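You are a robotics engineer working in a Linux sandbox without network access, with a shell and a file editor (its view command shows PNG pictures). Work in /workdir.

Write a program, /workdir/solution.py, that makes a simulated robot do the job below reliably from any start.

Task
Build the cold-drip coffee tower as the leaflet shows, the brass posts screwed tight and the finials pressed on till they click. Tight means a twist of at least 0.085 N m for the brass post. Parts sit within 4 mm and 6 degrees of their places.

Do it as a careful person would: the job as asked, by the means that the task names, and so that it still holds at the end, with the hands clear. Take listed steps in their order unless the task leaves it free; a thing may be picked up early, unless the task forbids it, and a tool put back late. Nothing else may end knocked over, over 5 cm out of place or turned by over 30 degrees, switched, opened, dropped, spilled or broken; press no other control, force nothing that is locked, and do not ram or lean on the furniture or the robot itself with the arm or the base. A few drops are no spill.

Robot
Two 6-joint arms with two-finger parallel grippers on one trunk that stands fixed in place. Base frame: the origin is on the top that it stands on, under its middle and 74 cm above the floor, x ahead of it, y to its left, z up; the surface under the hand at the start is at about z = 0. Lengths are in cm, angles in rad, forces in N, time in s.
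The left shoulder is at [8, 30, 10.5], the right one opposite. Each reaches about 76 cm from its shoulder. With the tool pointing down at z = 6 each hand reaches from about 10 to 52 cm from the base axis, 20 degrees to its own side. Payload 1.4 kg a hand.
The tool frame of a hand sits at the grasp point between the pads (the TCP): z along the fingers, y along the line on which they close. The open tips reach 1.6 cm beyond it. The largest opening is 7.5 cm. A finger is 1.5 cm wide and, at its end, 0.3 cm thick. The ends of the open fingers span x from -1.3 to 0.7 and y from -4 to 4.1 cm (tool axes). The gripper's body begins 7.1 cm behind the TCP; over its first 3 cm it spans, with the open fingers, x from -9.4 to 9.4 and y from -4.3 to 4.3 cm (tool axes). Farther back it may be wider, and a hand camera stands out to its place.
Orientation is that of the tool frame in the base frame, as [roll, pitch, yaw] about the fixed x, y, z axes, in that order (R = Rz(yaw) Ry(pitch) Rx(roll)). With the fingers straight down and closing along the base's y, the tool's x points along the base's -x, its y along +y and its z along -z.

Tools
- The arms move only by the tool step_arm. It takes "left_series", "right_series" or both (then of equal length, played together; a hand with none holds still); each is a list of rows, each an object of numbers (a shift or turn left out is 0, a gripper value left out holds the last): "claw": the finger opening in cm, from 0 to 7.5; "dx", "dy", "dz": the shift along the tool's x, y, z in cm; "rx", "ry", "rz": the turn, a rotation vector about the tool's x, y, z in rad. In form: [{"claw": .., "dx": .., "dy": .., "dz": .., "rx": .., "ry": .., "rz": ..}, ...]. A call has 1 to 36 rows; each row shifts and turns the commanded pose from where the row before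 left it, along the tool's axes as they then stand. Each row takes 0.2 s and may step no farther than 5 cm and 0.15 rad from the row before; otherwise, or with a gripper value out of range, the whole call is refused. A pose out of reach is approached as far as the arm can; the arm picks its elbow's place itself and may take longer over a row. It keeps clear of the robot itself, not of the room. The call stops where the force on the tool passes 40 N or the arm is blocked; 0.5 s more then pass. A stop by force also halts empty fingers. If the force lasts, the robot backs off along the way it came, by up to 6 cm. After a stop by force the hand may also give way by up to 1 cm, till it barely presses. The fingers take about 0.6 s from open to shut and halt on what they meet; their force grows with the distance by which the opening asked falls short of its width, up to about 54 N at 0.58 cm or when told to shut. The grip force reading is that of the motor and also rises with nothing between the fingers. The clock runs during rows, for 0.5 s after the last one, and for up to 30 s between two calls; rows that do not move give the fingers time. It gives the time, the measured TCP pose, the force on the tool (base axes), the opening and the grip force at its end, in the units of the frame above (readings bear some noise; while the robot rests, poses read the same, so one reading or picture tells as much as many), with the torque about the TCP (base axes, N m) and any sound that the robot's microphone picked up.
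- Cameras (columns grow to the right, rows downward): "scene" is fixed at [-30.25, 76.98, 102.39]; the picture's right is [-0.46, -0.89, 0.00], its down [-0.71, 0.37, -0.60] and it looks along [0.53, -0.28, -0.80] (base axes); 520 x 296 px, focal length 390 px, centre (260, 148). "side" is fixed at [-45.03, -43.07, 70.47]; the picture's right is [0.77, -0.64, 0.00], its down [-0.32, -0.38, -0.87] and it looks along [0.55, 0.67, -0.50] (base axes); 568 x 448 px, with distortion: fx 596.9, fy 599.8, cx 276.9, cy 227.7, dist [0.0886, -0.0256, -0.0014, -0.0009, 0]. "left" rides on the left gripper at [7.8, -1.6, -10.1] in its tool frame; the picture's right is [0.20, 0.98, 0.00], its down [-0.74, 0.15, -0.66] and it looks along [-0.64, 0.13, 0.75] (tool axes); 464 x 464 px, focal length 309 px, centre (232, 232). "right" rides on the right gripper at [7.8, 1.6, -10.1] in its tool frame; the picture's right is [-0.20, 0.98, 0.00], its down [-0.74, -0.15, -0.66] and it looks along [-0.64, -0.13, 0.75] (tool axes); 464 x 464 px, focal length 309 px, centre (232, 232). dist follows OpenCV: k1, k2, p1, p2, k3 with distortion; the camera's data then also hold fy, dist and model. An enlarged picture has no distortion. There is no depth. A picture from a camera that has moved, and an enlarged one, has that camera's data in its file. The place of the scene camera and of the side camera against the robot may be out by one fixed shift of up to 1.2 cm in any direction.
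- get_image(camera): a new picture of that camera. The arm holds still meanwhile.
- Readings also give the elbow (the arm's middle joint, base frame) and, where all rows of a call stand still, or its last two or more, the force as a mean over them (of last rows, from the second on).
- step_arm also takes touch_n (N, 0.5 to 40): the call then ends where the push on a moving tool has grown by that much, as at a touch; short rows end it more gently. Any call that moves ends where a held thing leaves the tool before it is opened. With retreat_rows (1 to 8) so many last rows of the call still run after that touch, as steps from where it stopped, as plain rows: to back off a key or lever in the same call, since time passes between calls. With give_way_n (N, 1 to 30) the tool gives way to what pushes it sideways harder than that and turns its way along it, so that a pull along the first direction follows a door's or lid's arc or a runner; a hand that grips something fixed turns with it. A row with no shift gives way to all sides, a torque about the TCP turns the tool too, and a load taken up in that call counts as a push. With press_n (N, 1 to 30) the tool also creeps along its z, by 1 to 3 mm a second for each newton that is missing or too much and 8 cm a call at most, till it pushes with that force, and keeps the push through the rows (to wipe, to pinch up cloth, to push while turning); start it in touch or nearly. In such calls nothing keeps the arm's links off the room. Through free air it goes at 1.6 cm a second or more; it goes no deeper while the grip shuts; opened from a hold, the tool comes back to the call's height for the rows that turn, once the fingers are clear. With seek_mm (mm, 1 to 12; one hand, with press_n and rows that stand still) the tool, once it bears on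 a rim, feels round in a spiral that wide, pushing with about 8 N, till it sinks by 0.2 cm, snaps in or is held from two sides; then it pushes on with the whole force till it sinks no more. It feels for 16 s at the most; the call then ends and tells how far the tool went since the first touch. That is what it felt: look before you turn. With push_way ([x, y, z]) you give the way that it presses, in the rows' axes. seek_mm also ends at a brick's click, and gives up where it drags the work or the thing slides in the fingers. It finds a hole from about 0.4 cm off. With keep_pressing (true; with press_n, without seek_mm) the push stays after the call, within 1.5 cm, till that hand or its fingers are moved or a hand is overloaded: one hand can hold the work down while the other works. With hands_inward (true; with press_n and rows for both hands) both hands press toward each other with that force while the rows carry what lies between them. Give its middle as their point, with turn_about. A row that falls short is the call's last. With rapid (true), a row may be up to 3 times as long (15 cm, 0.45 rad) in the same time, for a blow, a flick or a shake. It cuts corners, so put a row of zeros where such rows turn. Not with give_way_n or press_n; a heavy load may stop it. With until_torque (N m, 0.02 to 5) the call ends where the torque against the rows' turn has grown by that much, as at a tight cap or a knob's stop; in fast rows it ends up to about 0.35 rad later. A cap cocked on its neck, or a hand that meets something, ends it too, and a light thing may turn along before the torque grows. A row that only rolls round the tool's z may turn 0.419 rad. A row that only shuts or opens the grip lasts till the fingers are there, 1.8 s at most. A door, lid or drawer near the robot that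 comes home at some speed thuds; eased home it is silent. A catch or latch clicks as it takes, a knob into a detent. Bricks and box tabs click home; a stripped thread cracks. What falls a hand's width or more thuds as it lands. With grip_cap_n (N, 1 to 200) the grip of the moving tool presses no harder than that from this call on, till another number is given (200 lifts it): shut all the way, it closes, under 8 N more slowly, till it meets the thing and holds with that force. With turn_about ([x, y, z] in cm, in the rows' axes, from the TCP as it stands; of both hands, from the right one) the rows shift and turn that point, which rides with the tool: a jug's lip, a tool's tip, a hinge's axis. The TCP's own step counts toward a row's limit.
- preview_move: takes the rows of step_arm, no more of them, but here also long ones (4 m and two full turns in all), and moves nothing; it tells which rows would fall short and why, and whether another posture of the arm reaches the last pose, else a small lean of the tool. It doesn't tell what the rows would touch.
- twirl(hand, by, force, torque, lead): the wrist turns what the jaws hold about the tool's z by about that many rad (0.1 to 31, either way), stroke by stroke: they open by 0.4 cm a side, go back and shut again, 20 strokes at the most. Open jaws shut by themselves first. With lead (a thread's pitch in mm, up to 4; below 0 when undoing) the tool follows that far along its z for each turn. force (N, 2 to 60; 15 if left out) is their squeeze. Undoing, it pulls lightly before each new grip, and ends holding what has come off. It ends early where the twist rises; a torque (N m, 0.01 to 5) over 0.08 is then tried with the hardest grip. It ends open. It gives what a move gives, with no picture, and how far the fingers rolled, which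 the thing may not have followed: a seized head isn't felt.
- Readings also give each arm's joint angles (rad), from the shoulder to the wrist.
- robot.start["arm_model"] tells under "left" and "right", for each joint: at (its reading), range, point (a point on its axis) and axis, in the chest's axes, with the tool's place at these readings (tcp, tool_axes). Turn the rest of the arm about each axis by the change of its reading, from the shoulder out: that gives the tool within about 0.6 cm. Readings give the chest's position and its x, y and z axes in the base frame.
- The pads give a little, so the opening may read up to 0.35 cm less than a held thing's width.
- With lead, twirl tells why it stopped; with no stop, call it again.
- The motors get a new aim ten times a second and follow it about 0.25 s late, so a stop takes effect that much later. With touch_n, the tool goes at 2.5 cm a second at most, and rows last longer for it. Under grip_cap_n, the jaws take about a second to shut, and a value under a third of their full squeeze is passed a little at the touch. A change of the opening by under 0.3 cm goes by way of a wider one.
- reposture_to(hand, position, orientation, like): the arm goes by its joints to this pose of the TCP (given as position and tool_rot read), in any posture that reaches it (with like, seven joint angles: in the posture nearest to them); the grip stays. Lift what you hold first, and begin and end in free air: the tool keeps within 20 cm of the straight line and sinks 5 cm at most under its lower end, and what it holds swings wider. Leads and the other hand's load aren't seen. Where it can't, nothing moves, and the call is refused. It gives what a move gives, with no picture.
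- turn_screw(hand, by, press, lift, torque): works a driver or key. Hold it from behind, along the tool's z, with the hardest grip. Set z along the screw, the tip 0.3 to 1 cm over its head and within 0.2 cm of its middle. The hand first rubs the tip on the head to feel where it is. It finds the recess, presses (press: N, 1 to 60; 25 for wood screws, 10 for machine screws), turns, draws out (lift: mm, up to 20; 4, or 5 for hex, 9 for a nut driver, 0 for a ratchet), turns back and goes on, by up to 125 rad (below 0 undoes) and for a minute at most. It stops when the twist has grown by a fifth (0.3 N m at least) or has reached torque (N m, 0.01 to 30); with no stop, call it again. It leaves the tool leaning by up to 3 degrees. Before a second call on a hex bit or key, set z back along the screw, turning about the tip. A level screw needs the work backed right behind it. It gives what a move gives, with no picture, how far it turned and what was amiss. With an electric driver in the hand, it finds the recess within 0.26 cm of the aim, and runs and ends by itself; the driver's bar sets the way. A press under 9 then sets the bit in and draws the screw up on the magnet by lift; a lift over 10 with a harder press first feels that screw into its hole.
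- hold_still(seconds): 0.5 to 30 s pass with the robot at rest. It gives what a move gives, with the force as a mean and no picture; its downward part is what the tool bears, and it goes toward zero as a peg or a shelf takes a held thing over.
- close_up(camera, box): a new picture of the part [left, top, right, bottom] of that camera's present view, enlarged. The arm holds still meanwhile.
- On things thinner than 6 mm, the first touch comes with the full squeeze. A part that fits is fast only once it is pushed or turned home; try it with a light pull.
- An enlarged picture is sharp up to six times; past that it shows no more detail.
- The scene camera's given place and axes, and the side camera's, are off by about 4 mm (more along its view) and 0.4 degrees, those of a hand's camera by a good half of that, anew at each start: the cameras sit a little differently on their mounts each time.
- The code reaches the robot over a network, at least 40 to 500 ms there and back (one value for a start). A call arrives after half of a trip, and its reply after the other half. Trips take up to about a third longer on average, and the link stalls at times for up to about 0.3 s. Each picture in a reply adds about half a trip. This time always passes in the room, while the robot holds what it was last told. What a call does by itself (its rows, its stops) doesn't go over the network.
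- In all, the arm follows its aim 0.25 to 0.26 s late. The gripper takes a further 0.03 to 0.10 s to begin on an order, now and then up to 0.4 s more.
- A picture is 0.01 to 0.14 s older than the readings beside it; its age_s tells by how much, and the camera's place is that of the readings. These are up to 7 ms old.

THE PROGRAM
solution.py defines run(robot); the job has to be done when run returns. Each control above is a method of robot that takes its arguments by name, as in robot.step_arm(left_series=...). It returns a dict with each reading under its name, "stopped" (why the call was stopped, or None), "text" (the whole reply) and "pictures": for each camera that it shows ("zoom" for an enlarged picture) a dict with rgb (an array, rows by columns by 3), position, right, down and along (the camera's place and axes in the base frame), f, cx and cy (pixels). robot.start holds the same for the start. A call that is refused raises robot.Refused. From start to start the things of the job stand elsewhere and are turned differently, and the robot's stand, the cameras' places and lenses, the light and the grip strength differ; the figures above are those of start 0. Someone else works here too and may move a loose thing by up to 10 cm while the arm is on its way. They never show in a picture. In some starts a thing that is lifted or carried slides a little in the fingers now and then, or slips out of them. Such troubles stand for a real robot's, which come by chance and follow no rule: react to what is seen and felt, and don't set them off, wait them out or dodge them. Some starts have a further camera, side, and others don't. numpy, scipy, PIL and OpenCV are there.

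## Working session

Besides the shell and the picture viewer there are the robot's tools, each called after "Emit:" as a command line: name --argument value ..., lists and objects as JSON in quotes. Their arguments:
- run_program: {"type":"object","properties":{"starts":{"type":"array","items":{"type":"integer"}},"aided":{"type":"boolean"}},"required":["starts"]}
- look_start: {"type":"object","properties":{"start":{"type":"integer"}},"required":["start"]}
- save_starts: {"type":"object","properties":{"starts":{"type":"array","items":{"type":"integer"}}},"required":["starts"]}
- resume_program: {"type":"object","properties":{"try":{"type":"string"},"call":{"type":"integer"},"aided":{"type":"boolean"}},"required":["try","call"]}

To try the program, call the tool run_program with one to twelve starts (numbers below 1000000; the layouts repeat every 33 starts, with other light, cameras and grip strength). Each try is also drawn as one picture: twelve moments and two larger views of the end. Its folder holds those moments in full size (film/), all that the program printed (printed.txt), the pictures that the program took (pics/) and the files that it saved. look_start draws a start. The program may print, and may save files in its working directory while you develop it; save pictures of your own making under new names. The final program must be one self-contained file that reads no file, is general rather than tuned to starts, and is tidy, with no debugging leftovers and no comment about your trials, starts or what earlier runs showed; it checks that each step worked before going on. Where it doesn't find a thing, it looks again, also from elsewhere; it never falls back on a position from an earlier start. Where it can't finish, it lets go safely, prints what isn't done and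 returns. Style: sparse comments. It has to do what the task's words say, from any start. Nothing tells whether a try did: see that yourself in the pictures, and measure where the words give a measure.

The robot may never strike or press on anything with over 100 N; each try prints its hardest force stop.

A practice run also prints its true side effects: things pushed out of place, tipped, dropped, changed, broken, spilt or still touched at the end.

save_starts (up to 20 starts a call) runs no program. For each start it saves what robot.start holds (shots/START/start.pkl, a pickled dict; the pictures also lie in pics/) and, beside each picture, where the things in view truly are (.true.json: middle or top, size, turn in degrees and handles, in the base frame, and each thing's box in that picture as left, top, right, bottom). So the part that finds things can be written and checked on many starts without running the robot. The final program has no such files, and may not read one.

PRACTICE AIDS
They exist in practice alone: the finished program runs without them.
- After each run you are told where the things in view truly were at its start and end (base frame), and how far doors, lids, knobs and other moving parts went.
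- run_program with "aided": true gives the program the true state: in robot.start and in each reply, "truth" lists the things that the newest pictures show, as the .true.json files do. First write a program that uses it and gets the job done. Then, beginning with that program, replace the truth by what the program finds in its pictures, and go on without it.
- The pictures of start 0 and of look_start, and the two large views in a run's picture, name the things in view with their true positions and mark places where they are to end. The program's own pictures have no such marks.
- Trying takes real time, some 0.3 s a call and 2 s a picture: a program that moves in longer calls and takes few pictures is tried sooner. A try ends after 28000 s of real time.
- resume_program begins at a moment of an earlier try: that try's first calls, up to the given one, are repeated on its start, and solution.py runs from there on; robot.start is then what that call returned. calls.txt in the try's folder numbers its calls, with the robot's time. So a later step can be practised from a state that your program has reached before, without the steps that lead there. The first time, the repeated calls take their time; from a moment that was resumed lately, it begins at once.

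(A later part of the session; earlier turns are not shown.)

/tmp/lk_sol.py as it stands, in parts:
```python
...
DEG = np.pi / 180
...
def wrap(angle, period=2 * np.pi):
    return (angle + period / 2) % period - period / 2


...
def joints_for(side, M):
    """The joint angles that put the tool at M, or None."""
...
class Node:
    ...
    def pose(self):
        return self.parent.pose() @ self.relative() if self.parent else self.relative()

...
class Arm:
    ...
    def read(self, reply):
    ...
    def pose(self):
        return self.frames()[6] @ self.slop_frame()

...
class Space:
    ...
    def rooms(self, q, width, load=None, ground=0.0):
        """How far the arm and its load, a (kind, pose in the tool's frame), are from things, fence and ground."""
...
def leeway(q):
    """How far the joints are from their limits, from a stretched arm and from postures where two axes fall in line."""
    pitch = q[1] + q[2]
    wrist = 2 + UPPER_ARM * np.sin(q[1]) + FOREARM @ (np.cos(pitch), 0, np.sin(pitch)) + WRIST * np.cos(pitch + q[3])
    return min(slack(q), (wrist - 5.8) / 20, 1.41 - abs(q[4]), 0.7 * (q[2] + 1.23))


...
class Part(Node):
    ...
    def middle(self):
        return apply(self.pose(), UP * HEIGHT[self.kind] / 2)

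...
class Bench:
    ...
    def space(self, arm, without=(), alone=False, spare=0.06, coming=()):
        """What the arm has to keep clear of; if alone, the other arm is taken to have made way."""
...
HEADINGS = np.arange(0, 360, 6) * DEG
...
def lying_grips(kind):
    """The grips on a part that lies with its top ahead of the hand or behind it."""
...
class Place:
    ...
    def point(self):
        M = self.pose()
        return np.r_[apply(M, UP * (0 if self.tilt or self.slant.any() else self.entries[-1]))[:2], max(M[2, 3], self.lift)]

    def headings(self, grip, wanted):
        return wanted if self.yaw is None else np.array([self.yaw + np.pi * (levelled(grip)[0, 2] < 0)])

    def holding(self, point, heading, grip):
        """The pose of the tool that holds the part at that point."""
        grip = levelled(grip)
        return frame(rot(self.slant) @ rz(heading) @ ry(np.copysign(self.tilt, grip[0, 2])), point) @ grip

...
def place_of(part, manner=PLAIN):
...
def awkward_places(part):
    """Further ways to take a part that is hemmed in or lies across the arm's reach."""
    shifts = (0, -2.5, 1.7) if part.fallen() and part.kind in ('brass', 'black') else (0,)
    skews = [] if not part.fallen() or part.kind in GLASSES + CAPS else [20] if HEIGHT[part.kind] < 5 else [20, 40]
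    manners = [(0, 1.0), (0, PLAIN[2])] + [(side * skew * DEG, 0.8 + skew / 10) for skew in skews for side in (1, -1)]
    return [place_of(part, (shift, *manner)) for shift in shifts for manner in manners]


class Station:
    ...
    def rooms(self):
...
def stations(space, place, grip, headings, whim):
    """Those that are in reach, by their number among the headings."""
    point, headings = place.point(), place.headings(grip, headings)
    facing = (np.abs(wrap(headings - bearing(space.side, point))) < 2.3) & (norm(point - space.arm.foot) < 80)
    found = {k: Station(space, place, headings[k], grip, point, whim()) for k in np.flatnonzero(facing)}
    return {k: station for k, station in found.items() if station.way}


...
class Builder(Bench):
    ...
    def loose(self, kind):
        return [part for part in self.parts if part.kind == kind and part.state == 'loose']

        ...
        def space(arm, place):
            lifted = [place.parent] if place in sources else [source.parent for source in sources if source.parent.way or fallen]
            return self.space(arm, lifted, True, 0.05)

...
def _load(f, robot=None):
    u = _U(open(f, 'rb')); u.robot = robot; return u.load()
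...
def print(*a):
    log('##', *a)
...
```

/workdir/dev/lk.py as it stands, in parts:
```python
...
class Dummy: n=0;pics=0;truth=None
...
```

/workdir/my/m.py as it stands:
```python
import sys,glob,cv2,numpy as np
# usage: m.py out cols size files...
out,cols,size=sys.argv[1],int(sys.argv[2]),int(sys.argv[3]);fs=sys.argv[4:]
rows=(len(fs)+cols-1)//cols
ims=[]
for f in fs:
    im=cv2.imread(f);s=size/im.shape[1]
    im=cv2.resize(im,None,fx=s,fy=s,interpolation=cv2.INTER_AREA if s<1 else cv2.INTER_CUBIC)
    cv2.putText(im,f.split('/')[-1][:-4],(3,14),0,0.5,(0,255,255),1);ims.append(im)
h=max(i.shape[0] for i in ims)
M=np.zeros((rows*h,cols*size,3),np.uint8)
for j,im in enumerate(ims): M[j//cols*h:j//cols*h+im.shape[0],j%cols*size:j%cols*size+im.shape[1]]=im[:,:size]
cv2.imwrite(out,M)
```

View /workdir/my/a.png

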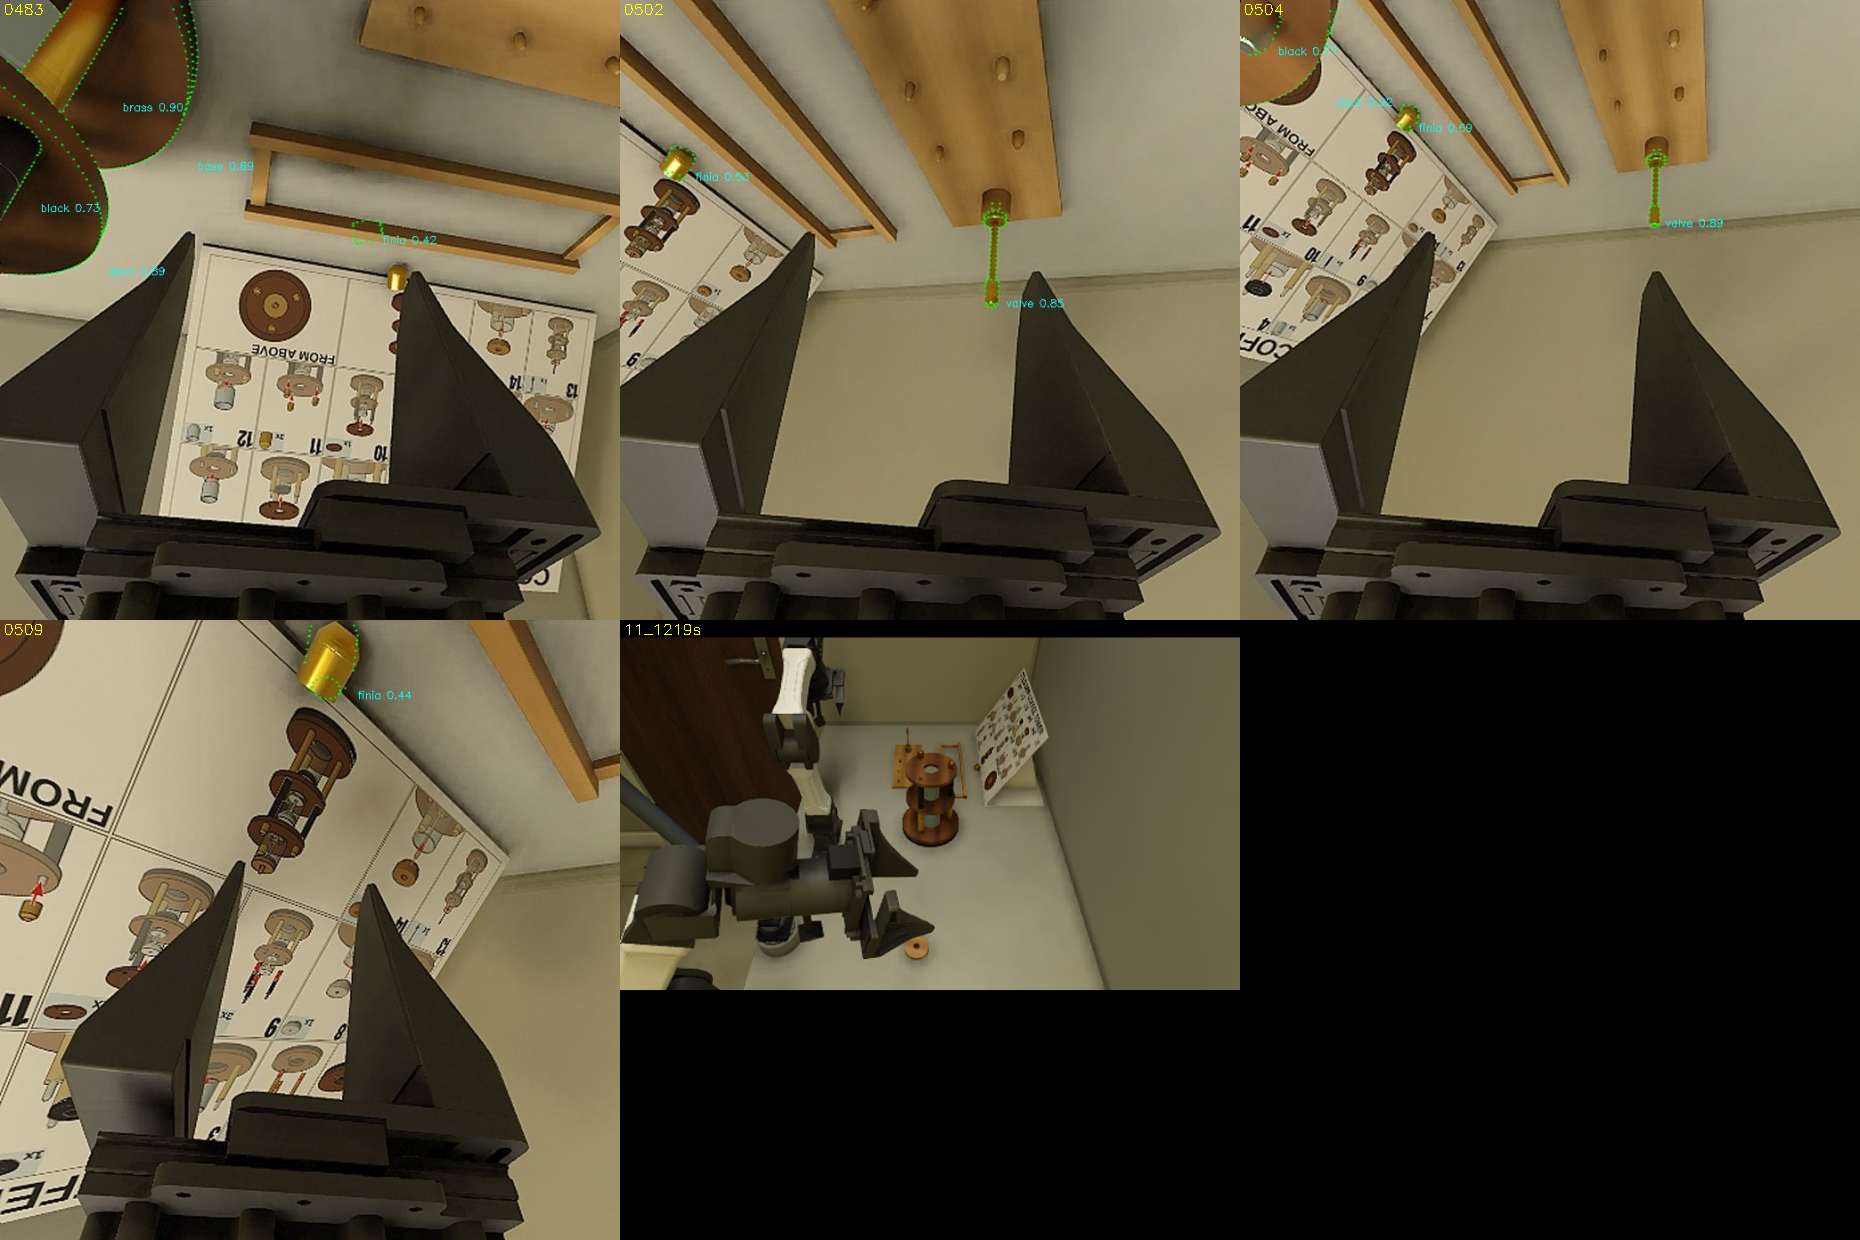

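```bash
cd /workdir && export OMP_NUM_THREADS=1; cat > my/t3.py <<'E'
exec(open('/workdir/dev/lk.py').read())
b,steps,n=_load('/workdir/data/041/436/ck15.pkl',Dummy())
p=b.loose('finial')[0];M=p.pose();print(M[:3,3],M[:3,2],p.middle())
b.daring=4;arm=b.arms['left'];sp=b.space(arm,[p],True,0.05)
for pl in [place_of(p)]+awkward_places(p):
    for lean,grip in lying_grips('finial'):
        if lean<0.3: continue
        for k,s in stations(sp,pl,grip,HEADINGS,float).items():
            print(pl.manner,lean/DEG,s.heading/DEG,s.rooms,sp.rooms(s.way[0][1],pl.opening))
        h=pl.headings(grip,HEADINGS)[0]
        if abs(wrap(h-0.6))<1.5:
            H=pl.holding(pl.point(),h,grip);q=joints_for('left',sp.to_arm@H)
            print('   ',round(pl.manner[1]/DEG),round(lean/DEG),round(wrap(h)/DEG),q, q is not None and leeway(q-sp.offsets))
print(sp.offsets)
E
python my/t3.py; cd data/041/436; python ../../../my/m.py ../../../my/a.png 3 620 views/{0520,0522,0524}.jpg
```

```text
[56.15 65.24  0.09] [-0.19  0.98  0.02] [55.94 66.32  0.11]
    0 20 101 None False
    0 32 101 None False
    0 42 101 None False
    0 50 101 None False
    0 20 101 None False
    0 32 101 None False
    0 42 101 None False
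    0 50 101 None False
    0 20 101 None False
    0 32 101 None False
    0 42 101 None False
    0 50 101 None False
    -20 20 81 None False
    -20 32 81 None False
    -20 42 81 [ 0.52  1.23 -1.15  0.96  0.56 -0.72] 0.05365391406888489
(0, -0.3490658503988659, 2.8) 50.0 80.72795727682036 [-2.91] [-2.91  6.19  0.01]
    -20 50 81 [ 0.49  1.03 -0.69  0.59  0.67 -0.68] 0.37563535018353356
[ 0.   -0.   -0.    0.03 -0.01  0.01]
```

View /workdir/my/a.png

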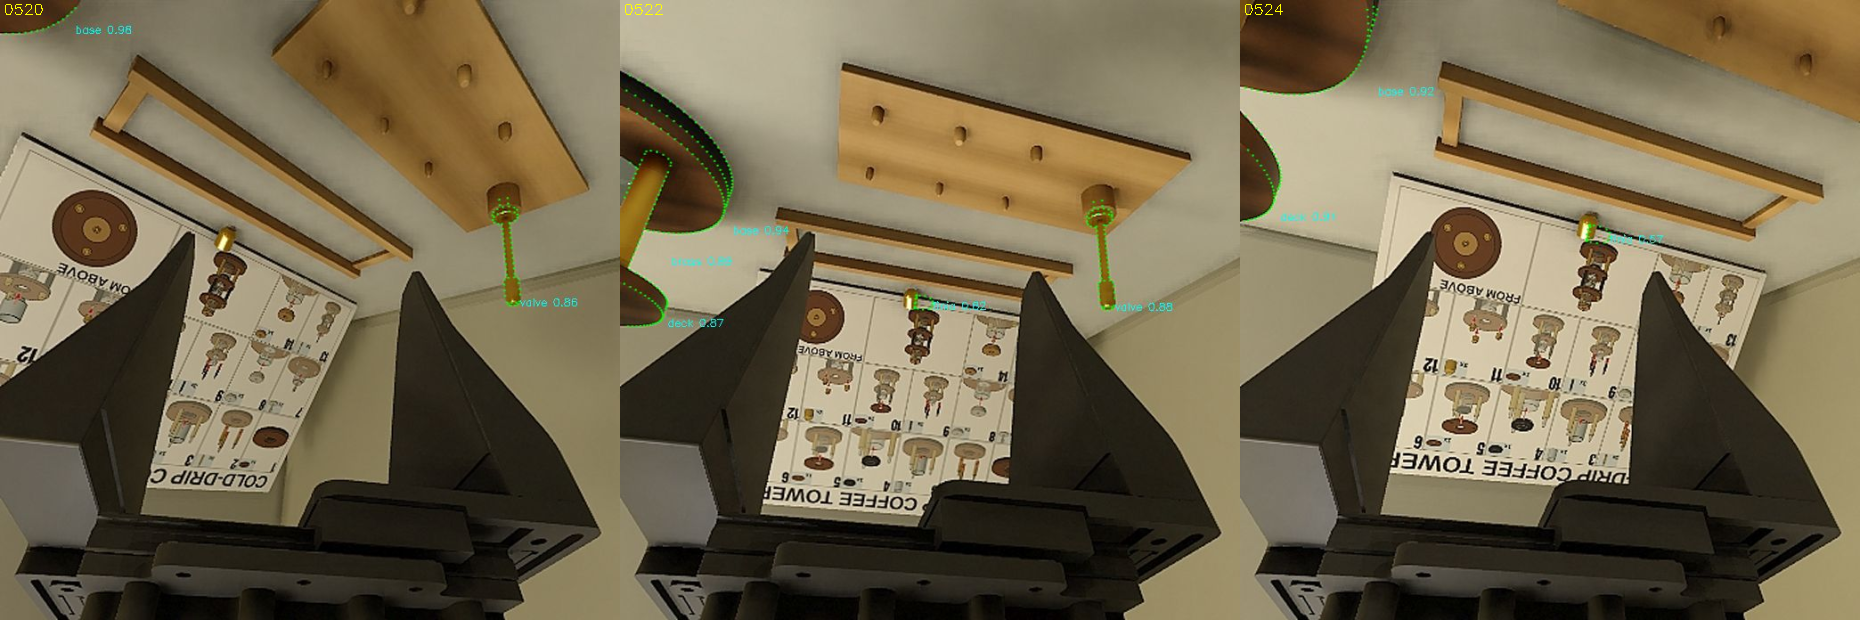

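```bash
cd /workdir && diff -r src src_bak_040 && echo same; cat dev/mock.py
```

```text
same
"""kinematic dry run from a survey checkpoint: python dev/mock.py RUN S [S..]"""
import sys,os,subprocess,json,pickle
src=''.join(open(f).read() for f in sorted(__import__('glob').glob('/workdir/src/[a-z]_*.py')))+open('/workdir/dev/wrap.py').read().replace('#CFG#','CFG.update(views=False,pics=999)')
open('/tmp/mock_sol.py','w').write(src);exec(compile(src,'/tmp/mock_sol.py','exec'))
class Refused(Exception): pass
class R:
    Refused=Refused
    def __init__(s,b):
        s.start={};s.t=0;s.b=b
        s.M={k:links(k,a.q)[6] for k,a in b.arms.items()};s.w={k:7.5 for k in SIDES};s.turn=0
        for k,a in b.arms.items(): a.command=a.reading=s.M[k]
    def step_arm(s,**kw):
        out=dict(stopped=None,text='');b=s.b
        for k in SIDES:
            rows=kw.get(k+'_series',[]);assert len(rows)<=36
            for r in rows:
                d=np.array([r.get(a,0.) for a in('dx','dy','dz','rx','ry','rz')]);assert norm(d[:3])<=5 and norm(d[3:])<=0.15
                if 'until_torque' in kw:
                    s.turn+=norm(d[3:])
                    if s.turn>18.8: out['stopped']='torque';break
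                s.M[k]=s.M[k]@frame(rot(d[3:]),d[:3]);s.t+=0.2
                assert slack(joints_for(k,s.M[k]))>-0.03,(k,joints_for(k,s.M[k]))
                if 'claw' in r:
                    s.w[k]=r['claw']
                    if r['claw']==0: s.w[k]=GRIPS[min([p for p in b.parts if p.kind in GRIPS and (p.state=='loose' or p.kind=='brass')],key=lambda p:norm(apply(p.pose(),UP*GRIPS[p.kind][0])-b.arms[k].position())-(4.4 if p.kind=='deck' else 0)).kind][1]
            if b.arms[k].load and b.arms[k].load.kind=='brass': s.turn=0
            q=joints_for(k,s.M[k]);g=SIDES[k]
            out.update({k+'_position':[float(v) for v in s.M[k][:3,3].round(2)],k+'_tool_rot':list(Rotation.from_matrix(s.M[k][:3,:3]).as_euler('xyz')),k+'_width':s.w[k],k+'_joint angles':[-g*q[0],q[1],0,q[2]+np.pi/2,q[3],g*q[4]+np.pi/2,-g*q[5]],k+'_contact_force':[0,0,0],k+'_wrist_torque':[0,0,0.3*(s.turn>18.8)],k+'_finger_force':0})
        s.t+=0.5;out['time_s']=round(s.t,1)
        return out
    def get_image(s,camera): return dict(pictures={camera:None})
    def close_up(s,camera,box): return dict(pictures={'zoom':None})
def study(b,name,data,wary=False):
    for p in b.parts: p.matched=True
    return {}
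Bench.study=study
Builder.press_home=lambda b,arm:None
FRICTION[:]=0;BACKLASH[0]=1e-9
def load(run_,S,k=0):
    b,steps,n=_load(f'/workdir/data/{run_}/{S}/ck{k:02d}.pkl',None);b.clicked=False;b.daring=0
    for a in b.arms.values(): a.refused=[]
    b.decoys=[]
    for p in b.parts+[b.rack]: p.homes=[];p.tumbled=False
    for p in b.parts+[b.rack]:
        if not hasattr(p,"ray"):
            p.ray,p.handled=None,False;p.trusted=p.pose() if p.ever_seen else None
            if p.ever_seen: b.known_free+=list(p.position()[:2]+circle(max(RADIUS[p.kind],4),8))
            if p is b.rack and p.ever_seen: p.state="loose"
    b.robot=Spy(R(b));return b,steps
if __name__=='__main__':
  for S in sys.argv[2:]:
    os.makedirs(f'/tmp/mock{S}',exist_ok=True);os.chdir(f'/tmp/mock{S}');_LOG[0]=None;_T0[0]=time.process_time()
    b,steps=load(sys.argv[1],S)
    try:
        while steps:
            log('STEP',19-len(steps),steps[0]);b.fit(b.seat_for(steps[0]));steps.pop(0)
        b.leave()
    except Exception: log(traceback.format_exc())
    L=open('log.txt').read()
    _print(S,'left',steps[:1],'calls',b.robot.n,'t',b.robot.t,'cpu %.0f'%(time.process_time()-_T0[0]),'takes',L.count('> take'),sorted(set(l for l in L.split('\n') if l.startswith('##') or 'Error' in l)),flush=True)
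```

```bash
cd /workdir && ls && wc -l src/*.py && diff -rq src src_bak_040
```

```text
data
dev
final_040.py
my
pics
runs
shots
solution.py
src
src_bak_038
src_bak_039
src_bak_040
src_bak_040pre
start0
   347 src/a_geom.py
   261 src/b_est.py
   132 src/c_arm.py
   195 src/d_see.py
   199 src/e_plan.py
   677 src/f_bench.py
   190 src/g_grip.py
   642 src/h_job.py
  2643 total
```

```bash
cd /workdir && cat src/f_bench.py
```

```text
# ---------------------------------------------------------------- the bench

class Trouble(Exception):
    """Something did not go as planned."""


class Stuck(Trouble):
    """No grip serves to carry a part."""


class Part(Node):
    """A part that is missing, loose, held or built."""

    def __init__(self, est, kind):
        super().__init__(est, kind, np.eye(4), np.ones(6))
        self.state, self.matched, self.doubts, self.sharpest, self.fits = 'missing', False, 0, np.inf, {}
        self.ray = None  # the one direction from which it has been seen so far
        self.trusted = None  # where it last was for sure
        self.handled, self.tumbled, self.width, self.way, self.turned, self.homes = False, False, 0.0, None, 0.0, []

    def lost(self):
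        return self.state == 'missing' and self.trusted is not None

    def fallen(self):
        return self.state == 'loose' and lies(self.pose())

    def movable(self):
        return self.state == 'loose' and self.kind != 'valve' and not self.way and not self.fallen()

    def least(self):
        """The quality from which an outline counts as this part. Many a corner looks a little like a finial."""
        return 0.55 if self.kind == 'finial' and self.state == 'loose' else 0.42

    def middle(self):
        return apply(self.pose(), UP * HEIGHT[self.kind] / 2)

    def overlaps(self, kind, M):
        """Tells whether a part of that kind at M would be in this one."""
        gap, heights = apply(M, UP * HEIGHT[kind] / 2) - self.middle(), (HEIGHT[kind], HEIGHT[self.kind])
        if self.state == 'built' and self.kind in GLASSES and kind in CAPS:
            return norm(gap[:2]) < RADIUS[self.kind] + 0.3 and abs(gap[2]) < heights[1] / 2 - 0.25
        if self.state != 'loose':
            return self.state == 'built' and np.ptp(heights) < 1 and norm(gap) < 2
        if on_end(M) and on_end(self.pose()):
            return norm(gap[:2]) < RADIUS[kind] + RADIUS[self.kind] - 0.5 and abs(gap[2]) < np.mean(heights) - 0.5
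        return norm(gap) < CORE[kind] + CORE[self.kind] - 0.5


LOOSE_KINDS = ['base', 'deck', 'deck', 'collar', 'lid', *GLASSES, 'spreader', 'filter', 'finial', 'finial', 'finial']
ALIKE = {kind: family for family in (GLASSES, ('spreader', 'filter')) for kind in family}
BOLTED, PROPS = ('base', 'deck'), ('base', 'deck', 'rack', *CAPS)
FLOORS = {'base': 0, 'beaker': 2.39, 'narrow': 12.6, 'wide': 22.4}  # the level round these in the tower
SLIDE = np.array([0.5, 0.04, 0.5, 1.5 * DEG, 7 * DEG, 1.5 * DEG])


def trial(picture, M, members, others, blocks, sigma=spread(1.5, 0.03, 0.3, 0)):
    """Fits (kind, place) members of a frame near M to one picture, apart from the estimate. Returns outlines and pose."""
    est, picture = Filter(), copy.copy(picture)
    picture.camera = Node(est, 'camera', picture.camera.pose(), np.zeros(6))
    holder = Node(est, 'holder', M, sigma)
    holder.reset(None, M, sigma)
    nodes = [Node(est, kind, at(place), spread(0.05, 0, 0, 0), holder) for kind, place in members]

    def outlines():
        hiding = others + [(node, node.pose()) for node in nodes]
        return [line for line in (Outline(picture, node, hiding, blocks) for node in nodes) if len(line.uv) >= 8]

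    return fit_outlines(est, outlines, (est.x.copy(), est.P.copy()), (9, 6, 4, 3) if lies(M) else (4, 3))[0], holder.pose()


def bolt_turn(picture, part, others, blocks):
    """The further turn of the base or a deck at which its three studs or holes fit best, or None if that is not plain."""
    M, eye = part.pose(), picture.camera.position()
    if part.kind == 'base':
        across = unit(np.cross(UP, apply(inverse(M), eye)))
        offsets = [(*aside * across[:2], z) for z in (2.6, 2.9, 3.2, 3.45) for aside in (-0.47, -0.16, 0, 0.16, 0.47)]
    else:
        offsets = np.c_[circle(0.48, 8), np.ones(8)]
    X = apply(M, np.c_[circle(5.5, 360), np.zeros(360)][:, None] + offsets).reshape(-1, 3)
    uv = picture.project(X)[0]
    seen = picture.inside(uv) & unhidden(X, eye, blocks, 0.2)
    for other, N in others:
        seen &= ~hidden_by(other.kind, apply(inverse(N), X), apply(inverse(N), eye), -0.15)
    x, y = np.clip(uv, 0, picture.size - 1).astype(int).T
    if part.kind == 'base':  # a stud is greyer than the wood on both sides of it
        grey, seen = (tint(picture.smooth[y, x]) @ (-1, 1, 0)).reshape(360, 4, 5), seen.reshape(360, 4, 5).all(2)
        scores = 2.5 * ((grey[..., 1:4].mean(2) - grey[..., ::4].max(2)) * seen).sum(1) / np.maximum(seen.sum(1), 2)
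    else:
        along = picture.project(X + 0.02 * np.tile(np.cross(UP, offsets) @ M[:3, :3].T, (360, 1)))[0] - uv
        scores = (picture.edge_maps(1)[direction_bin(along[:, ::-1] * [-1, 1]), y, x] * seen).reshape(360, 8).mean(1)
    scores, yaws = scores.reshape(3, -1).sum(0), np.arange(120) * DEG
    best = np.argmax(scores)
    rival = scores[np.abs(wrap(yaws - yaws[best], 120 * DEG)) > 12 * DEG].max()
    return wrap(yaws[best], 120 * DEG) if scores[best] > max(0.9, 1.5 * rival) else None


def floor_shows(picture, middle, blocks):
    """Tells whether the beaker's floor shows through it at its lower end, or gives None if the view is unfit."""
    eye = picture.camera.position()
    angles = np.arctan2(*(middle - eye)[1::-1]) + np.linspace(-1.35, 1.35, 26)
    X = middle + np.c_[2.55 * np.cos(angles), 2.55 * np.sin(angles), np.full(26, -3.25)]
    uv = picture.project(X)[0]
    if not (0.5 < unit(eye - middle)[2] < 0.94 and picture.inside(uv).all() and unhidden(X, eye, blocks, 0.2).all()):
        return None
    offset, strength = picture.steps(uv, unit(np.gradient(uv, axis=0))[:, ::-1] * [-1, 1], 3)
    return (strength * np.exp(-0.5 * (offset / 0.8) ** 2)).max(1).mean() > 0.37


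def slides(picture, part, blocks):
    """Motions between the fingers, in the tool's frame, after which a held part's outline lies well on edges."""
    M, tool = part.relative(), part.parent.pose()
    C = inverse(tool) @ picture.camera.pose()
    eye = apply(inverse(M), C[:3, 3])
    X, way = outline(part.kind, eye, norm(eye), 0.25)
    shown = ~hidden_by(part.kind, X, eye) & unhidden(apply(tool @ M, X), picture.camera.position(), blocks, 0.1)
    X, way, scale = X[shown], way[shown], 2 ** int(np.log2(picture.focal[0] / 130))
    steps = np.array(list(itertools.product(np.arange(-3.3, 1, 0.15), np.arange(-0.9, 1, 0.15))))
    shifts, maps, found = steps @ [M[:3, 2], np.cross(M[:3, 2], (0, 1, 0))], picture.edge_maps(scale), []
    for angle in np.arange(-24, 25, 2) * DEG:
        turn = about(PINCH, (0, angle, 0))
        here, ahead = (picture.project(apply(turn @ M, points), C)[0] for points in (X, X + 0.01 * way))
        uv = picture.project(apply(turn @ M, X) + shifts[:, None], C)[0]
        x, y = np.moveaxis(np.clip(uv / scale, 0, np.array(maps.shape[:0:-1]) - 1).astype(int), -1, 0)
        seen = ((uv > 0) & (uv < picture.size)).all(-1)
        strength = maps[direction_bin((ahead - here)[:, ::-1] * [-1, 1]), y, x] * seen
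        scores = strength.sum(1) / np.maximum(seen.sum(1), 0.6 * len(X) + 1) - 0.01 * norm(steps, axis=1)
        found.append((scores.max(), at(shifts[np.argmax(scores)]) @ turn))
    return [max(found[k:k + 5], key=lambda pair: pair[0])[1] for k in range(0, len(found), 5)]


class Bench:
    """What is known of the robot and the things, and the ways to move and to look."""

    def __init__(self, robot):
        self.robot, self.est = robot, Filter()
        self.arms = {side: Arm(self.est, side, robot.start) for side in SIDES}
        self.parts = [Part(self.est, kind) for kind in LOOSE_KINDS + [kind for kind, _ in RACK]]
        self.rack, self.base = Part(self.est, 'rack'), self.parts[0]
        self.in_rack = dict(zip(self.parts[len(LOOSE_KINDS):], RACK))
        self.cameras, self.views, self.table, self.rests, self.decoys, self.clicked = {}, {}, {}, [], [], False
        for name, data in robot.start['pictures'].items():
            self.add_camera(name, data)
        self.unseen, self.rng = np.ones(len(SPOTS)), np.random.default_rng(0)
        self.seat = None  # the one that is being filled
        self.daring = 0  # how much of the safety margins is given up because no way was found
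        self.known_free = [(x, 30 * s) for x in (-14, 6) for s in (1, -1)]
        self.known_free += [p for arm in self.arms.values() for p in arm.foot[:2] + circle(6, 8)]
        self.known_free += [p for arm in self.arms.values() for p in arm.position()[:2] + circle(4, 8)]

    def add_camera(self, name, data):
        if name in SIDES:
            local, sigma = inverse(self.arms[name].reading) @ camera_pose(data), [0.15, 0.15, 0.3, 0.005, 0.004, 0.004]
        else:
            local, sigma = camera_pose(data), spread(0.9, 0.9, 0.4, 0.4)
        self.cameras[name] = Node(self.est, 'camera', local, sigma, self.arms.get(name))
        self.views[name] = Picture(self.cameras[name], data)

    def known(self):
        return [part for part in self.parts if part.state != 'missing']

    def missing(self):
        return [part for part in self.parts if part.state == 'missing']

    def blocks(self):
        return [piece for arm in self.arms.values() for piece in arm.blocks()] + [(block, np.eye(4)) for block in MAST]

    def other(self, arm):
        return self.arms['left' if arm.side == 'right' else 'right']

    # -------- moving

    def space(self, arm, without=(), alone=False, spare=0.06, coming=()):
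        """What the arm has to keep clear of; if alone, the other arm is taken to have made way."""
        things = [part for part in self.parts + [self.rack]
                  if part.state in ('loose', 'built') or part.lost() and not part.handled]
        points = [apply(part.pose(), SURFACE[part.kind]) for part in things if part not in without]
        other = self.other(arm)
        robot = robot_points(zip(LINK_BLOCKS[:3], links(other.side, FOLDED)) if alone else other.blocks())
        fence = ConvexHull(self.known_free).equations
        return Space(arm, np.vstack([*points, *self.rests, *coming, PLATES]), robot, fence, spare, self.daring)

    def ground(self):
        """The height to travel above, since things may have been moved or not yet found."""
        return max([CRUISE] + [HEIGHT[part.kind] + STANDS_AT.get(part.kind, 0) for part in self.missing()])

    def call(self, name, **arguments):
        try:
            reply = getattr(self.robot, name)(**arguments)
        except self.robot.Refused as refusal:
            for arm in self.arms.values():
                arm.lose_command()
            raise Trouble(f'a move was refused: {refusal}') from refusal
        self.clicked |= any('heard' in line and ('snap' in line or 'click' in line) for line in reply['text'].splitlines())
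        for arm in self.arms.values():
            arm.read(reply)
        return reply

    def play(self, arm, path, step=4.3, turn=0.135, claw=None, free=True, rest=0, **options):
        """Moves through the joint angles of path. Returns why it was stopped, if that was asked for by options."""
        rows = arm.rows(paced(arm.side, [arm.q] + list(path), step, turn)) + [{'dx': 0.0}] * rest
        if claw is not None:
            rows[0]['claw'] = float(claw)
        for chunk in np.array_split(np.array(rows), (len(rows) + 35) // 36):
            reply = self.call('step_arm', **{arm.side + '_series': list(chunk)}, **options)
            if reply['stopped'] or 'out of reach' in reply['text']:
                arm.lose_command()
                arm.refused += [arm.q] * ('would meet' in reply['text'])
                self.check_load(arm, 'left the tool' in reply['text'])
                if options and reply['stopped']:
                    return reply['stopped']
                raise Trouble(f'the {arm.side} arm was stopped: {reply["stopped"] or "out of reach"}')
        self.check_load(arm)
        if free and norm(arm.force) < 12:
            arm.learn_command()
        return None

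    def check_load(self, arm, gone=False):
        part = arm.load
        if not part or arm.width > 0.6 * part.width and not gone:
            return
        if part.kind in ('brass', 'black') and abs(arm.width - 0.75) < 0.15:
            part.local, part.width = part.local @ at(-3.6 * UP), arm.width
            part.loosen(2 * SLIDE, at(PINCH))
            raise Trouble(f'the {part.kind} post hangs by its pin')
        arm.load, part.trusted = None, at(part.middle() * [1, 1, 0])
        self.lose(part)
        raise Trouble(f'the {part.kind} slipped out of the fingers')

    def claw(self, arm, opening, force=None):
        options = {'grip_cap_n': force} if force else {}
        reply = self.call('step_arm', **{arm.side + '_series': [{'claw': float(opening)}]}, **options)
        if reply['stopped'] or 'out of reach' in reply['text']:
            arm.lose_command()

    def follow(self, arm, poses, step=1.5, turn=0.1, **options):
        """Moves the tool through true poses, on straight lines."""
        path, A = [], arm.pose()
        for B in poses:
            count = int(max(norm((B - A)[:3, 3]) / step, norm(rotvec(A[:3, :3].T @ B[:3, :3])) / turn) * 2) + 1
            path += [arm.aim(between(A, B, u)) for u in np.linspace(0, 1, count + 1)[1:]]
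            A = B
        if any(q is None or slack(q) < -0.01 for q in path):
            raise Trouble(f'a pose is out of the {arm.side} arm\'s reach')
        return self.play(arm, [np.array(path)], step, turn, **options)

    def go(self, arm, goal, opening=None):
        """Moves to the joint angles goal by a clear way."""
        load = arm.load and (arm.load.kind, arm.load.relative())
        path = self.space(arm).route(goal, opening or arm.width, load, self.ground())
        if path is None:
            raise Trouble(f'no clear way for the {arm.side} arm')
        if opening and opening < arm.width - 1:
            self.claw(arm, opening)
        self.play(arm, path[1:], claw=opening)

    def make_way(self, arm, points):
        """Parks the arm away from these points, unless it is well away from them."""
        def room(q):
            return tree.query(space.body(q), distance_upper_bound=18)[0].min().clip(0, 18)

        space, tree = self.space(arm), KDTree(points)
        present = room(arm.q)
        if present > 12:
            return
        goals = [(room(q), q) for q in PARKS if space.clearance(q, arm.width, None, self.ground()) > ROOMY]
        goals = [(travel(q, arm.q) - 5 * np.log1p(gap), q) for gap, q in goals if gap > 1.1 * present]
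        for _, q in sorted(goals, key=lambda goal: goal[0])[:4]:
            with contextlib.suppress(Trouble):
                return self.go(arm, q)

    # -------- looking

    def snap(self, name, box=None):
        if box is None:
            return self.robot.get_image(camera=name)['pictures'][name]
        return self.robot.close_up(camera=name, box=[int(round(edge)) for edge in box])['pictures']['zoom']

    def look(self, arm, points=None):
        """Looks with a hand's camera, at all that it sees or closely at these points."""
< truncated lines 282-442 >
...apply(inverse(M), SPOTS[shown]), apply(inverse(M), eye), -1.0)
        self.unseen[shown] *= np.interp(norm(SPOTS[shown] - eye, axis=1) / picture.focal[0], (0.15, 0.3), (0.12, 1))

    def all_but(self, parts):
        return [(part, part.pose()) for part in self.known() if part not in parts]

    def find_rack(self, scan, wanted, blocks):
        racked = [part for part in self.in_rack if part in wanted]
        members = [self.in_rack[part] for part in racked]
        for M in scan.rack_poses(members) if racked else []:
            lines, M = trial(scan.picture, M, members, self.all_but(wanted), blocks, spread(1.5, 0.03, 0.3, 5))
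            if sum(line.quality > 0.6 for line in lines) >= max(0.55 * len(members), 1):
                self.rack.reset(None, M, spread(3, 0.03, 0.2, 5))
                self.rack.state = 'loose'
                for part in racked:
                    part.reset(self.rack, at(self.in_rack[part][1]), spread(0.08, 0.04, 0.6, 0))
                    part.state, part.ray = 'loose', unit(part.middle() - scan.picture.camera.position())
                    if len(racked) > 2:
                        self.trust(part)
                return racked
        return []

    def find_standing(self, scan, wanted, blocks):
        guesses, singles = [], [part for part in wanted if part not in self.in_rack]
        for kind in {kind for part in singles for kind in ALIKE.get(part.kind, [part.kind])}:
            handled = any(part.handled for part in singles if part.kind == kind)
            poses, sigma = standing(STANDS_AT.get(kind, 0) / (1 + handled)), spread(1.5, 0.6 if handled else 0.03, 0.3, 0)
            guesses += [(kind, sigma, *peak) for peak in peaks(scan.scores(kind, poses), poses, 7 if kind == 'finial' else 4)]
        return self.adopt(scan.picture, guesses, wanted, blocks)

    def find_dropped(self, scan, wanted, blocks):
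        flat = [part for part in self.parts + [self.rack]
                if part.kind in PROPS and part.state != 'missing' and tilt_of(part.pose()) < 0.1]
        props = np.array([(*apply(part.pose(), (x, y, 0))[:2], r, part.position()[2] + top) for part in flat
                          for x, y, _, top, r, *_ in SHAPES[part.kind] if r > 2.3 and part.position()[2] < 3] + [(0, 0, 0, 0)])
        guesses = []
        for part in wanted:
            if part.trusted is None or part in self.in_rack or not (part.lost() or part.fallen()):
                continue
            kind, cells, found = part.kind, REACHED & (norm((SPOTS - part.middle())[:, :2], axis=1) < 32), []
            topples = kind in CAPS and on_end(part.pose())  # a cap stays on its edge only if it is set there
            for poses in tumbled(kind)[int(topples):] + [standing(0)] * (part.handled and kind != 'deck'):
                seen = peaks(scan.scores(kind, poses, cells), poses, 8)
                found += [(score, M) for score, M in seen if norm(rested(kind, M, props) - M) < 0.9]
                found += [pair for _, M in seen if part.handled for pair in scan.propped(kind, M, props)]
                found += [pair for top in self.ledges(part) for pair in scan.on_deck(kind, poses, top)]
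            for other, M in self.all_but(wanted) if part.handled and kind in CAPS else []:
                if RADIUS[other.kind] > 2 and on_end(M) and norm((M[:3, 3] - part.middle())[:2]) < 28:
                    floor = 0 if other.state == 'loose' else FLOORS.get(other.kind)
                    found += scan.leaning(kind, other, floor) if floor is not None else []
            if part.handled and kind == 'deck':
                found += peaks(scan.scores(kind, poses := slanted(10 * DEG, (0, 0, 1.5)), cells), poses, 3)
            if part.handled and self.seat.kind == kind and norm((self.seat.point() - part.middle())[:2]) < 10:
                found += scan.at_seat(kind, self.seat.pose(), self.seat.entries[-1])
            guesses += [(kind, spread(1.5, 0.4, 3, 6), *pair) for pair in found]
        return self.adopt(scan.picture, guesses, wanted, blocks)

    def ledges(self, part):
        """The top of the tower's highest deck, if the part may have fallen on it."""
        tops = [deck.position() + UP for deck in self.parts if deck.kind == 'deck' and deck.state == 'built']
        return sorted((top for top in tops if part.handled and norm((top - part.middle())[:2]) < 15), key=lambda top: -top[2])[:1]

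    def adopt(self, picture, guesses, wanted, blocks):
        """Gives the (kind, uncertainty, score, pose) guesses that hold up to wanted parts. Returns those parts."""
        def fitted(kind, M, sigma):
            others = [(part, N) for part, N in self.all_but(wanted) if part.kind not in GLASSES or norm((N - M)[:3, 3]) > 2.5]
            lines, M = trial(picture, M, [(kind, (0, 0, 0))], others, blocks, sigma)
            return sum(line.quality for line in lines if len(line.uv) > 0.55 * line.whole), M

        sightings, found = [], []
        for kind, sigma, score, peak in guesses:
            quality, M = fitted(kind, peak, sigma)
            quality -= 0.08 * min(sum(norm(M[:3, 3] - decoy) < 2 for decoy in self.decoys), 2)
            if quality > 0.58 and quality + score > 1.13 or quality > 0.68 and lies(M):
                sightings.append((quality + score + (kind in BOLTED), kind, M, sigma))
        for _, kind, M, sigma in sorted(sightings, key=lambda sighting: -sighting[0]):
            fitting = [part for part in wanted if part not in self.in_rack and kind in ALIKE.get(part.kind, [part.kind])]
            taken = any(part.overlaps(kind, M) for part in self.known() if part not in wanted)
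            if fitting and not taken and fitted(kind, M, sigma)[0]:
                gaps = {part: norm((part.pose() - M)[:2, 3]) for part in fitting}
                part = min(fitting, key=lambda part: gaps[part] if part.lost() or part.doubts else 12 + (part.kind != kind))
                if part.state == 'missing' or gaps[part] < 15:
                    part.reset(None, M @ at((0, 0, 0), yaw_of(part.pose())), sigma * [2, 2, 1, 1, 1, 1])
                    part.state, part.sharpest, part.fits, part.way = 'loose', np.inf, {kind: 1e-3}, None
                    part.ray, part.tumbled = unit(part.middle() - picture.camera.position()), part.handled or lies(M)
                    self.relabel(part)
                    found.append(part)
                    wanted = [other for other in wanted if other is not part]
        return found

    def find_turn(self, picture, part, blocks):
        """Corrects the turn of the bare base by its studs, or that of a deck by its holes."""
        coarseness, base = picture.coarseness(part.middle()), part is self.base
        if coarseness > (0.2 if base else min(0.2, 0.8 * part.sharpest)):
            return
        if (turn := bolt_turn(picture, part, self.all_but([part]), blocks)) is not None:
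            if part.sharpest == np.inf or abs(turn) > (1.6 if base else 3) * DEG:
                part.reset(None, part.pose() @ at((0, 0, 0), turn), spread(1, 0.03, 0.3, 0.8 if base else 2.5))
                track(self.est, [(picture, part)], self.known(), blocks, search=False)
            part.sharpest = min(part.sharpest, max(coarseness, 0.06))

    def find_ends(self, picture, part, blocks):
        """Turns a part that has tumbled end for end if it fits the picture better so."""
        def fitted(N):
            lines, N = trial(picture, N, [(part.kind, (0, 0, 0))], self.all_but([part]), blocks, sigma)
            return sum(line.quality for line in lines if len(line.uv) > 0.7 * line.whole), N

        def turned(share):
            axis = M[:3, 0] if on_end(M) else unit(UP - M[2, 2] * M[:3, 2])
            return about(apply(M, UP * HEIGHT[part.kind] * share), np.pi * axis) @ M

        M, sigma, sunk = part.pose(), spread(1, 0.3, 2, 3), HEIGHT[part.kind] / 2 - part.middle()[2]
        if on_end(M) and abs(sunk) < 1:
            M, sigma = raised(M, sunk), spread(1, 0.05, 1, 0)
        turnable = part.kind in GLASSES + CAPS if on_end(M) else LYING.get(part.kind) == 90 * DEG
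        if not turnable or picture.coarseness(part.middle()) > 0.13 or not (present := fitted(M)[0]):
            return
        if part.kind != 'beaker':
            quality, N = max(map(fitted, map(turned, [0.5] if on_end(M) else [0.39, 0.5, 0.61])), key=lambda pair: pair[0])
            if quality > present + 0.06:
                part.reset(None, N, sigma)
        elif on_end(M) and floor_shows(picture, part.middle(), blocks) == lies(M):
            part.reset(None, turned(0.5), sigma)

    def identify(self, picture, part, blocks):
        """Tells parts that look alike apart, in the sharpest picture so far."""
        coarseness, others = max(picture.coarseness(part.middle()), 0.06), self.all_but([part])
        if coarseness > 0.8 * part.sharpest:
            return
        fits = {kind: trial(picture, part.pose(), [(kind, (0, 0, 0))], others, blocks)[0] for kind in ALIKE[part.kind]}
        if all(lines and len(lines[0].uv) > 0.7 * lines[0].whole for lines in fits.values()):
            part.sharpest, part.fits = coarseness, {kind: lines[0].quality / coarseness for kind, lines in fits.items()}
            self.relabel(part)

    def relabel(self, part):
        family = [other for other in self.parts if other.kind in ALIKE.get(part.kind, ()) and other.state in ('loose', 'missing')]
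        kinds = [other.kind for other in family]
        gains = [[other.fits.get(kind, 0) for kind in kinds] for other in family]
        for other, k in zip(family, linear_sum_assignment(gains, maximize=True)[1] if family else []):
            if other.kind != kinds[k]:
                other.kind = kinds[k]
                other.loosen(spread(0.5, 0, 0, 0))

    def likely(self):
        """How likely a missing part is at each spot of the table."""
        def near(parts, reach):
            around = np.array([part.position()[:2] for part in parts] or [(35, 0)])
            weights = REACHED * (np.exp(-(norm(SPOTS[:, None, :2] - around, axis=2).min(1) / reach) ** 2) + 0.01)
            return weights / weights.sum()

        weights = sum(near([part], 14) if part.lost() else near(self.known(), 22) for part in self.missing() or [self.base])
        for part in self.known():
            weights *= norm((SPOTS - part.position())[:, :2], axis=1) > RADIUS[part.kind] + 2 * (part in self.in_rack) + 1
        return 200 * weights * self.unseen

    def peek(self, arms, points, weights, farthest=60, ray=None):
        """Takes a hand's camera to where it sees most of the weighted points, though not along the ray, and looks."""
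        def gain(arm, space, q, blocks):
            frames = space.frames(q)
            C = frames[6] @ self.cameras[arm.side].relative()
            uv, depth = self.views[arm.side].project(points, C)
            distance = norm(points - C[:3, 3], axis=1)
            shown = self.views[arm.side].inside(uv, 30) & (depth > 13) & (distance < farthest)
            if ray is not None:
                shown &= norm(unit(points - C[:3, 3]) - ray, axis=1) > 0.3
            if blocks is None:
                shown &= uv[:, 1] < 0.62 * self.views[arm.side].size[1]
            else:
                shown[shown] = unhidden(points[shown], C[:3, 3], arm_blocks(arm.side, frames, widths[arm]) + blocks, 0.6)
            return weights[shown] @ (1.4 - distance[shown] / farthest) / (1 + 0.1 * travel(q, arm.q))

        choices, ground, weights = [], self.ground(), np.ones(len(points)) if weights is None else weights
        high, widths = np.clip(points[:, 2].mean() / 25, 0, 1), {arm: arm.width if arm.load else OPEN for arm in arms}
        bounds = (-2, 17, 12, -1.4, -0.1), (2, 36, 30 + 14 * high, 1.4, 0.6 + high / 2)
        for arm in arms:
            space, goals = self.space(arm), []
            for a, r, z, turn, lean in self.rng.uniform(*bounds, (500, 5)):
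                goals.append(space.aim(hand_pose(arm.foot * [1, 1, 0] + rz(a) @ (r, 0, z), a + turn, lean)))
            goals = sorted((q for q in goals if q is not None), key=lambda q: -gain(arm, space, q, None))
            clear = itertools.islice((q for q in goals if space.clearance(q, widths[arm], None, ground) > ROOMY + 0.5), 8)
            blocks = self.other(arm).blocks() + [(block, np.eye(4)) for block in MAST]
            choices += [(gain(arm, space, q, blocks), arm, q) for q in clear]
        for _, arm, q in sorted(choices, key=lambda choice: -choice[0])[:4]:
            try:
                self.go(arm, q, None if arm.load else OPEN)
            except Trouble:
                continue
            return self.look(arm)
        return {}

    def free_arms(self):
        return [arm for arm in self.arms.values() if not arm.load]

    def view(self, part, farthest, ray=None):
        return self.peek(self.free_arms(), apply(part.pose(), SURFACE[part.kind][::7]), None, farthest, ray)

    def verify(self, part):
        """Looks at a part that was seen only once from other directions, and drops it if it is not there."""
        for _ in range(2):
            if part.state == 'loose' and part.ray is not None:
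                self.view(part, 60, part.ray)
        if part.state == 'loose' and part.ray is not None:
            self.decoys.append(part.position())
            self.lose(part)

    def search(self, done, patience=26):
        """Looks from one place after another till done(). Tells whether it came to that."""
        fixed = [name for name in self.cameras if name not in SIDES]
        for attempt in range(patience + 1):
            for part in self.parts:
                self.verify(part)
            if done() or attempt == patience:
                return done()
            tops = [top for part in self.missing() for top in self.ledges(part)]
            if attempt % 6 == 4:
                self.overview(fixed[(attempt // 6 + 1) % len(fixed)], self.likely())
            elif tops and attempt % 3 == 0:
                self.peek(self.free_arms(), tops[0] + np.c_[circle(5, 12), np.ones(12)], self.rng.random(12) ** 3, 50)
            else:
                self.peek(self.free_arms(), SPOTS, self.likely())

    def survey(self):
        """Finds all the parts and learns the errors of both arms."""
        for arm in self.arms.values():
            self.play(arm, [arm.q - (0, 0.22, 0, 0, 0, 0)], claw=OPEN)
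        for name in self.cameras:
            if name not in SIDES and len(self.known()) < 10:
                self.overview(name, REACHED * (SPOTS[:, 0] < 66))
        for arm in self.arms.values():
            self.look(arm)
        for _ in range(2):
            for arm in self.arms.values():
                known, spots = [part.middle() for part in self.known()], self.likely() * bool(self.missing())
                weights = np.r_[spots, np.full(len(known), 0.3 if self.sure_of(arm) else 5)]
                self.peek([arm], np.vstack([SPOTS] + known), weights, 70)
        self.search(lambda: not self.missing(), 14)
```

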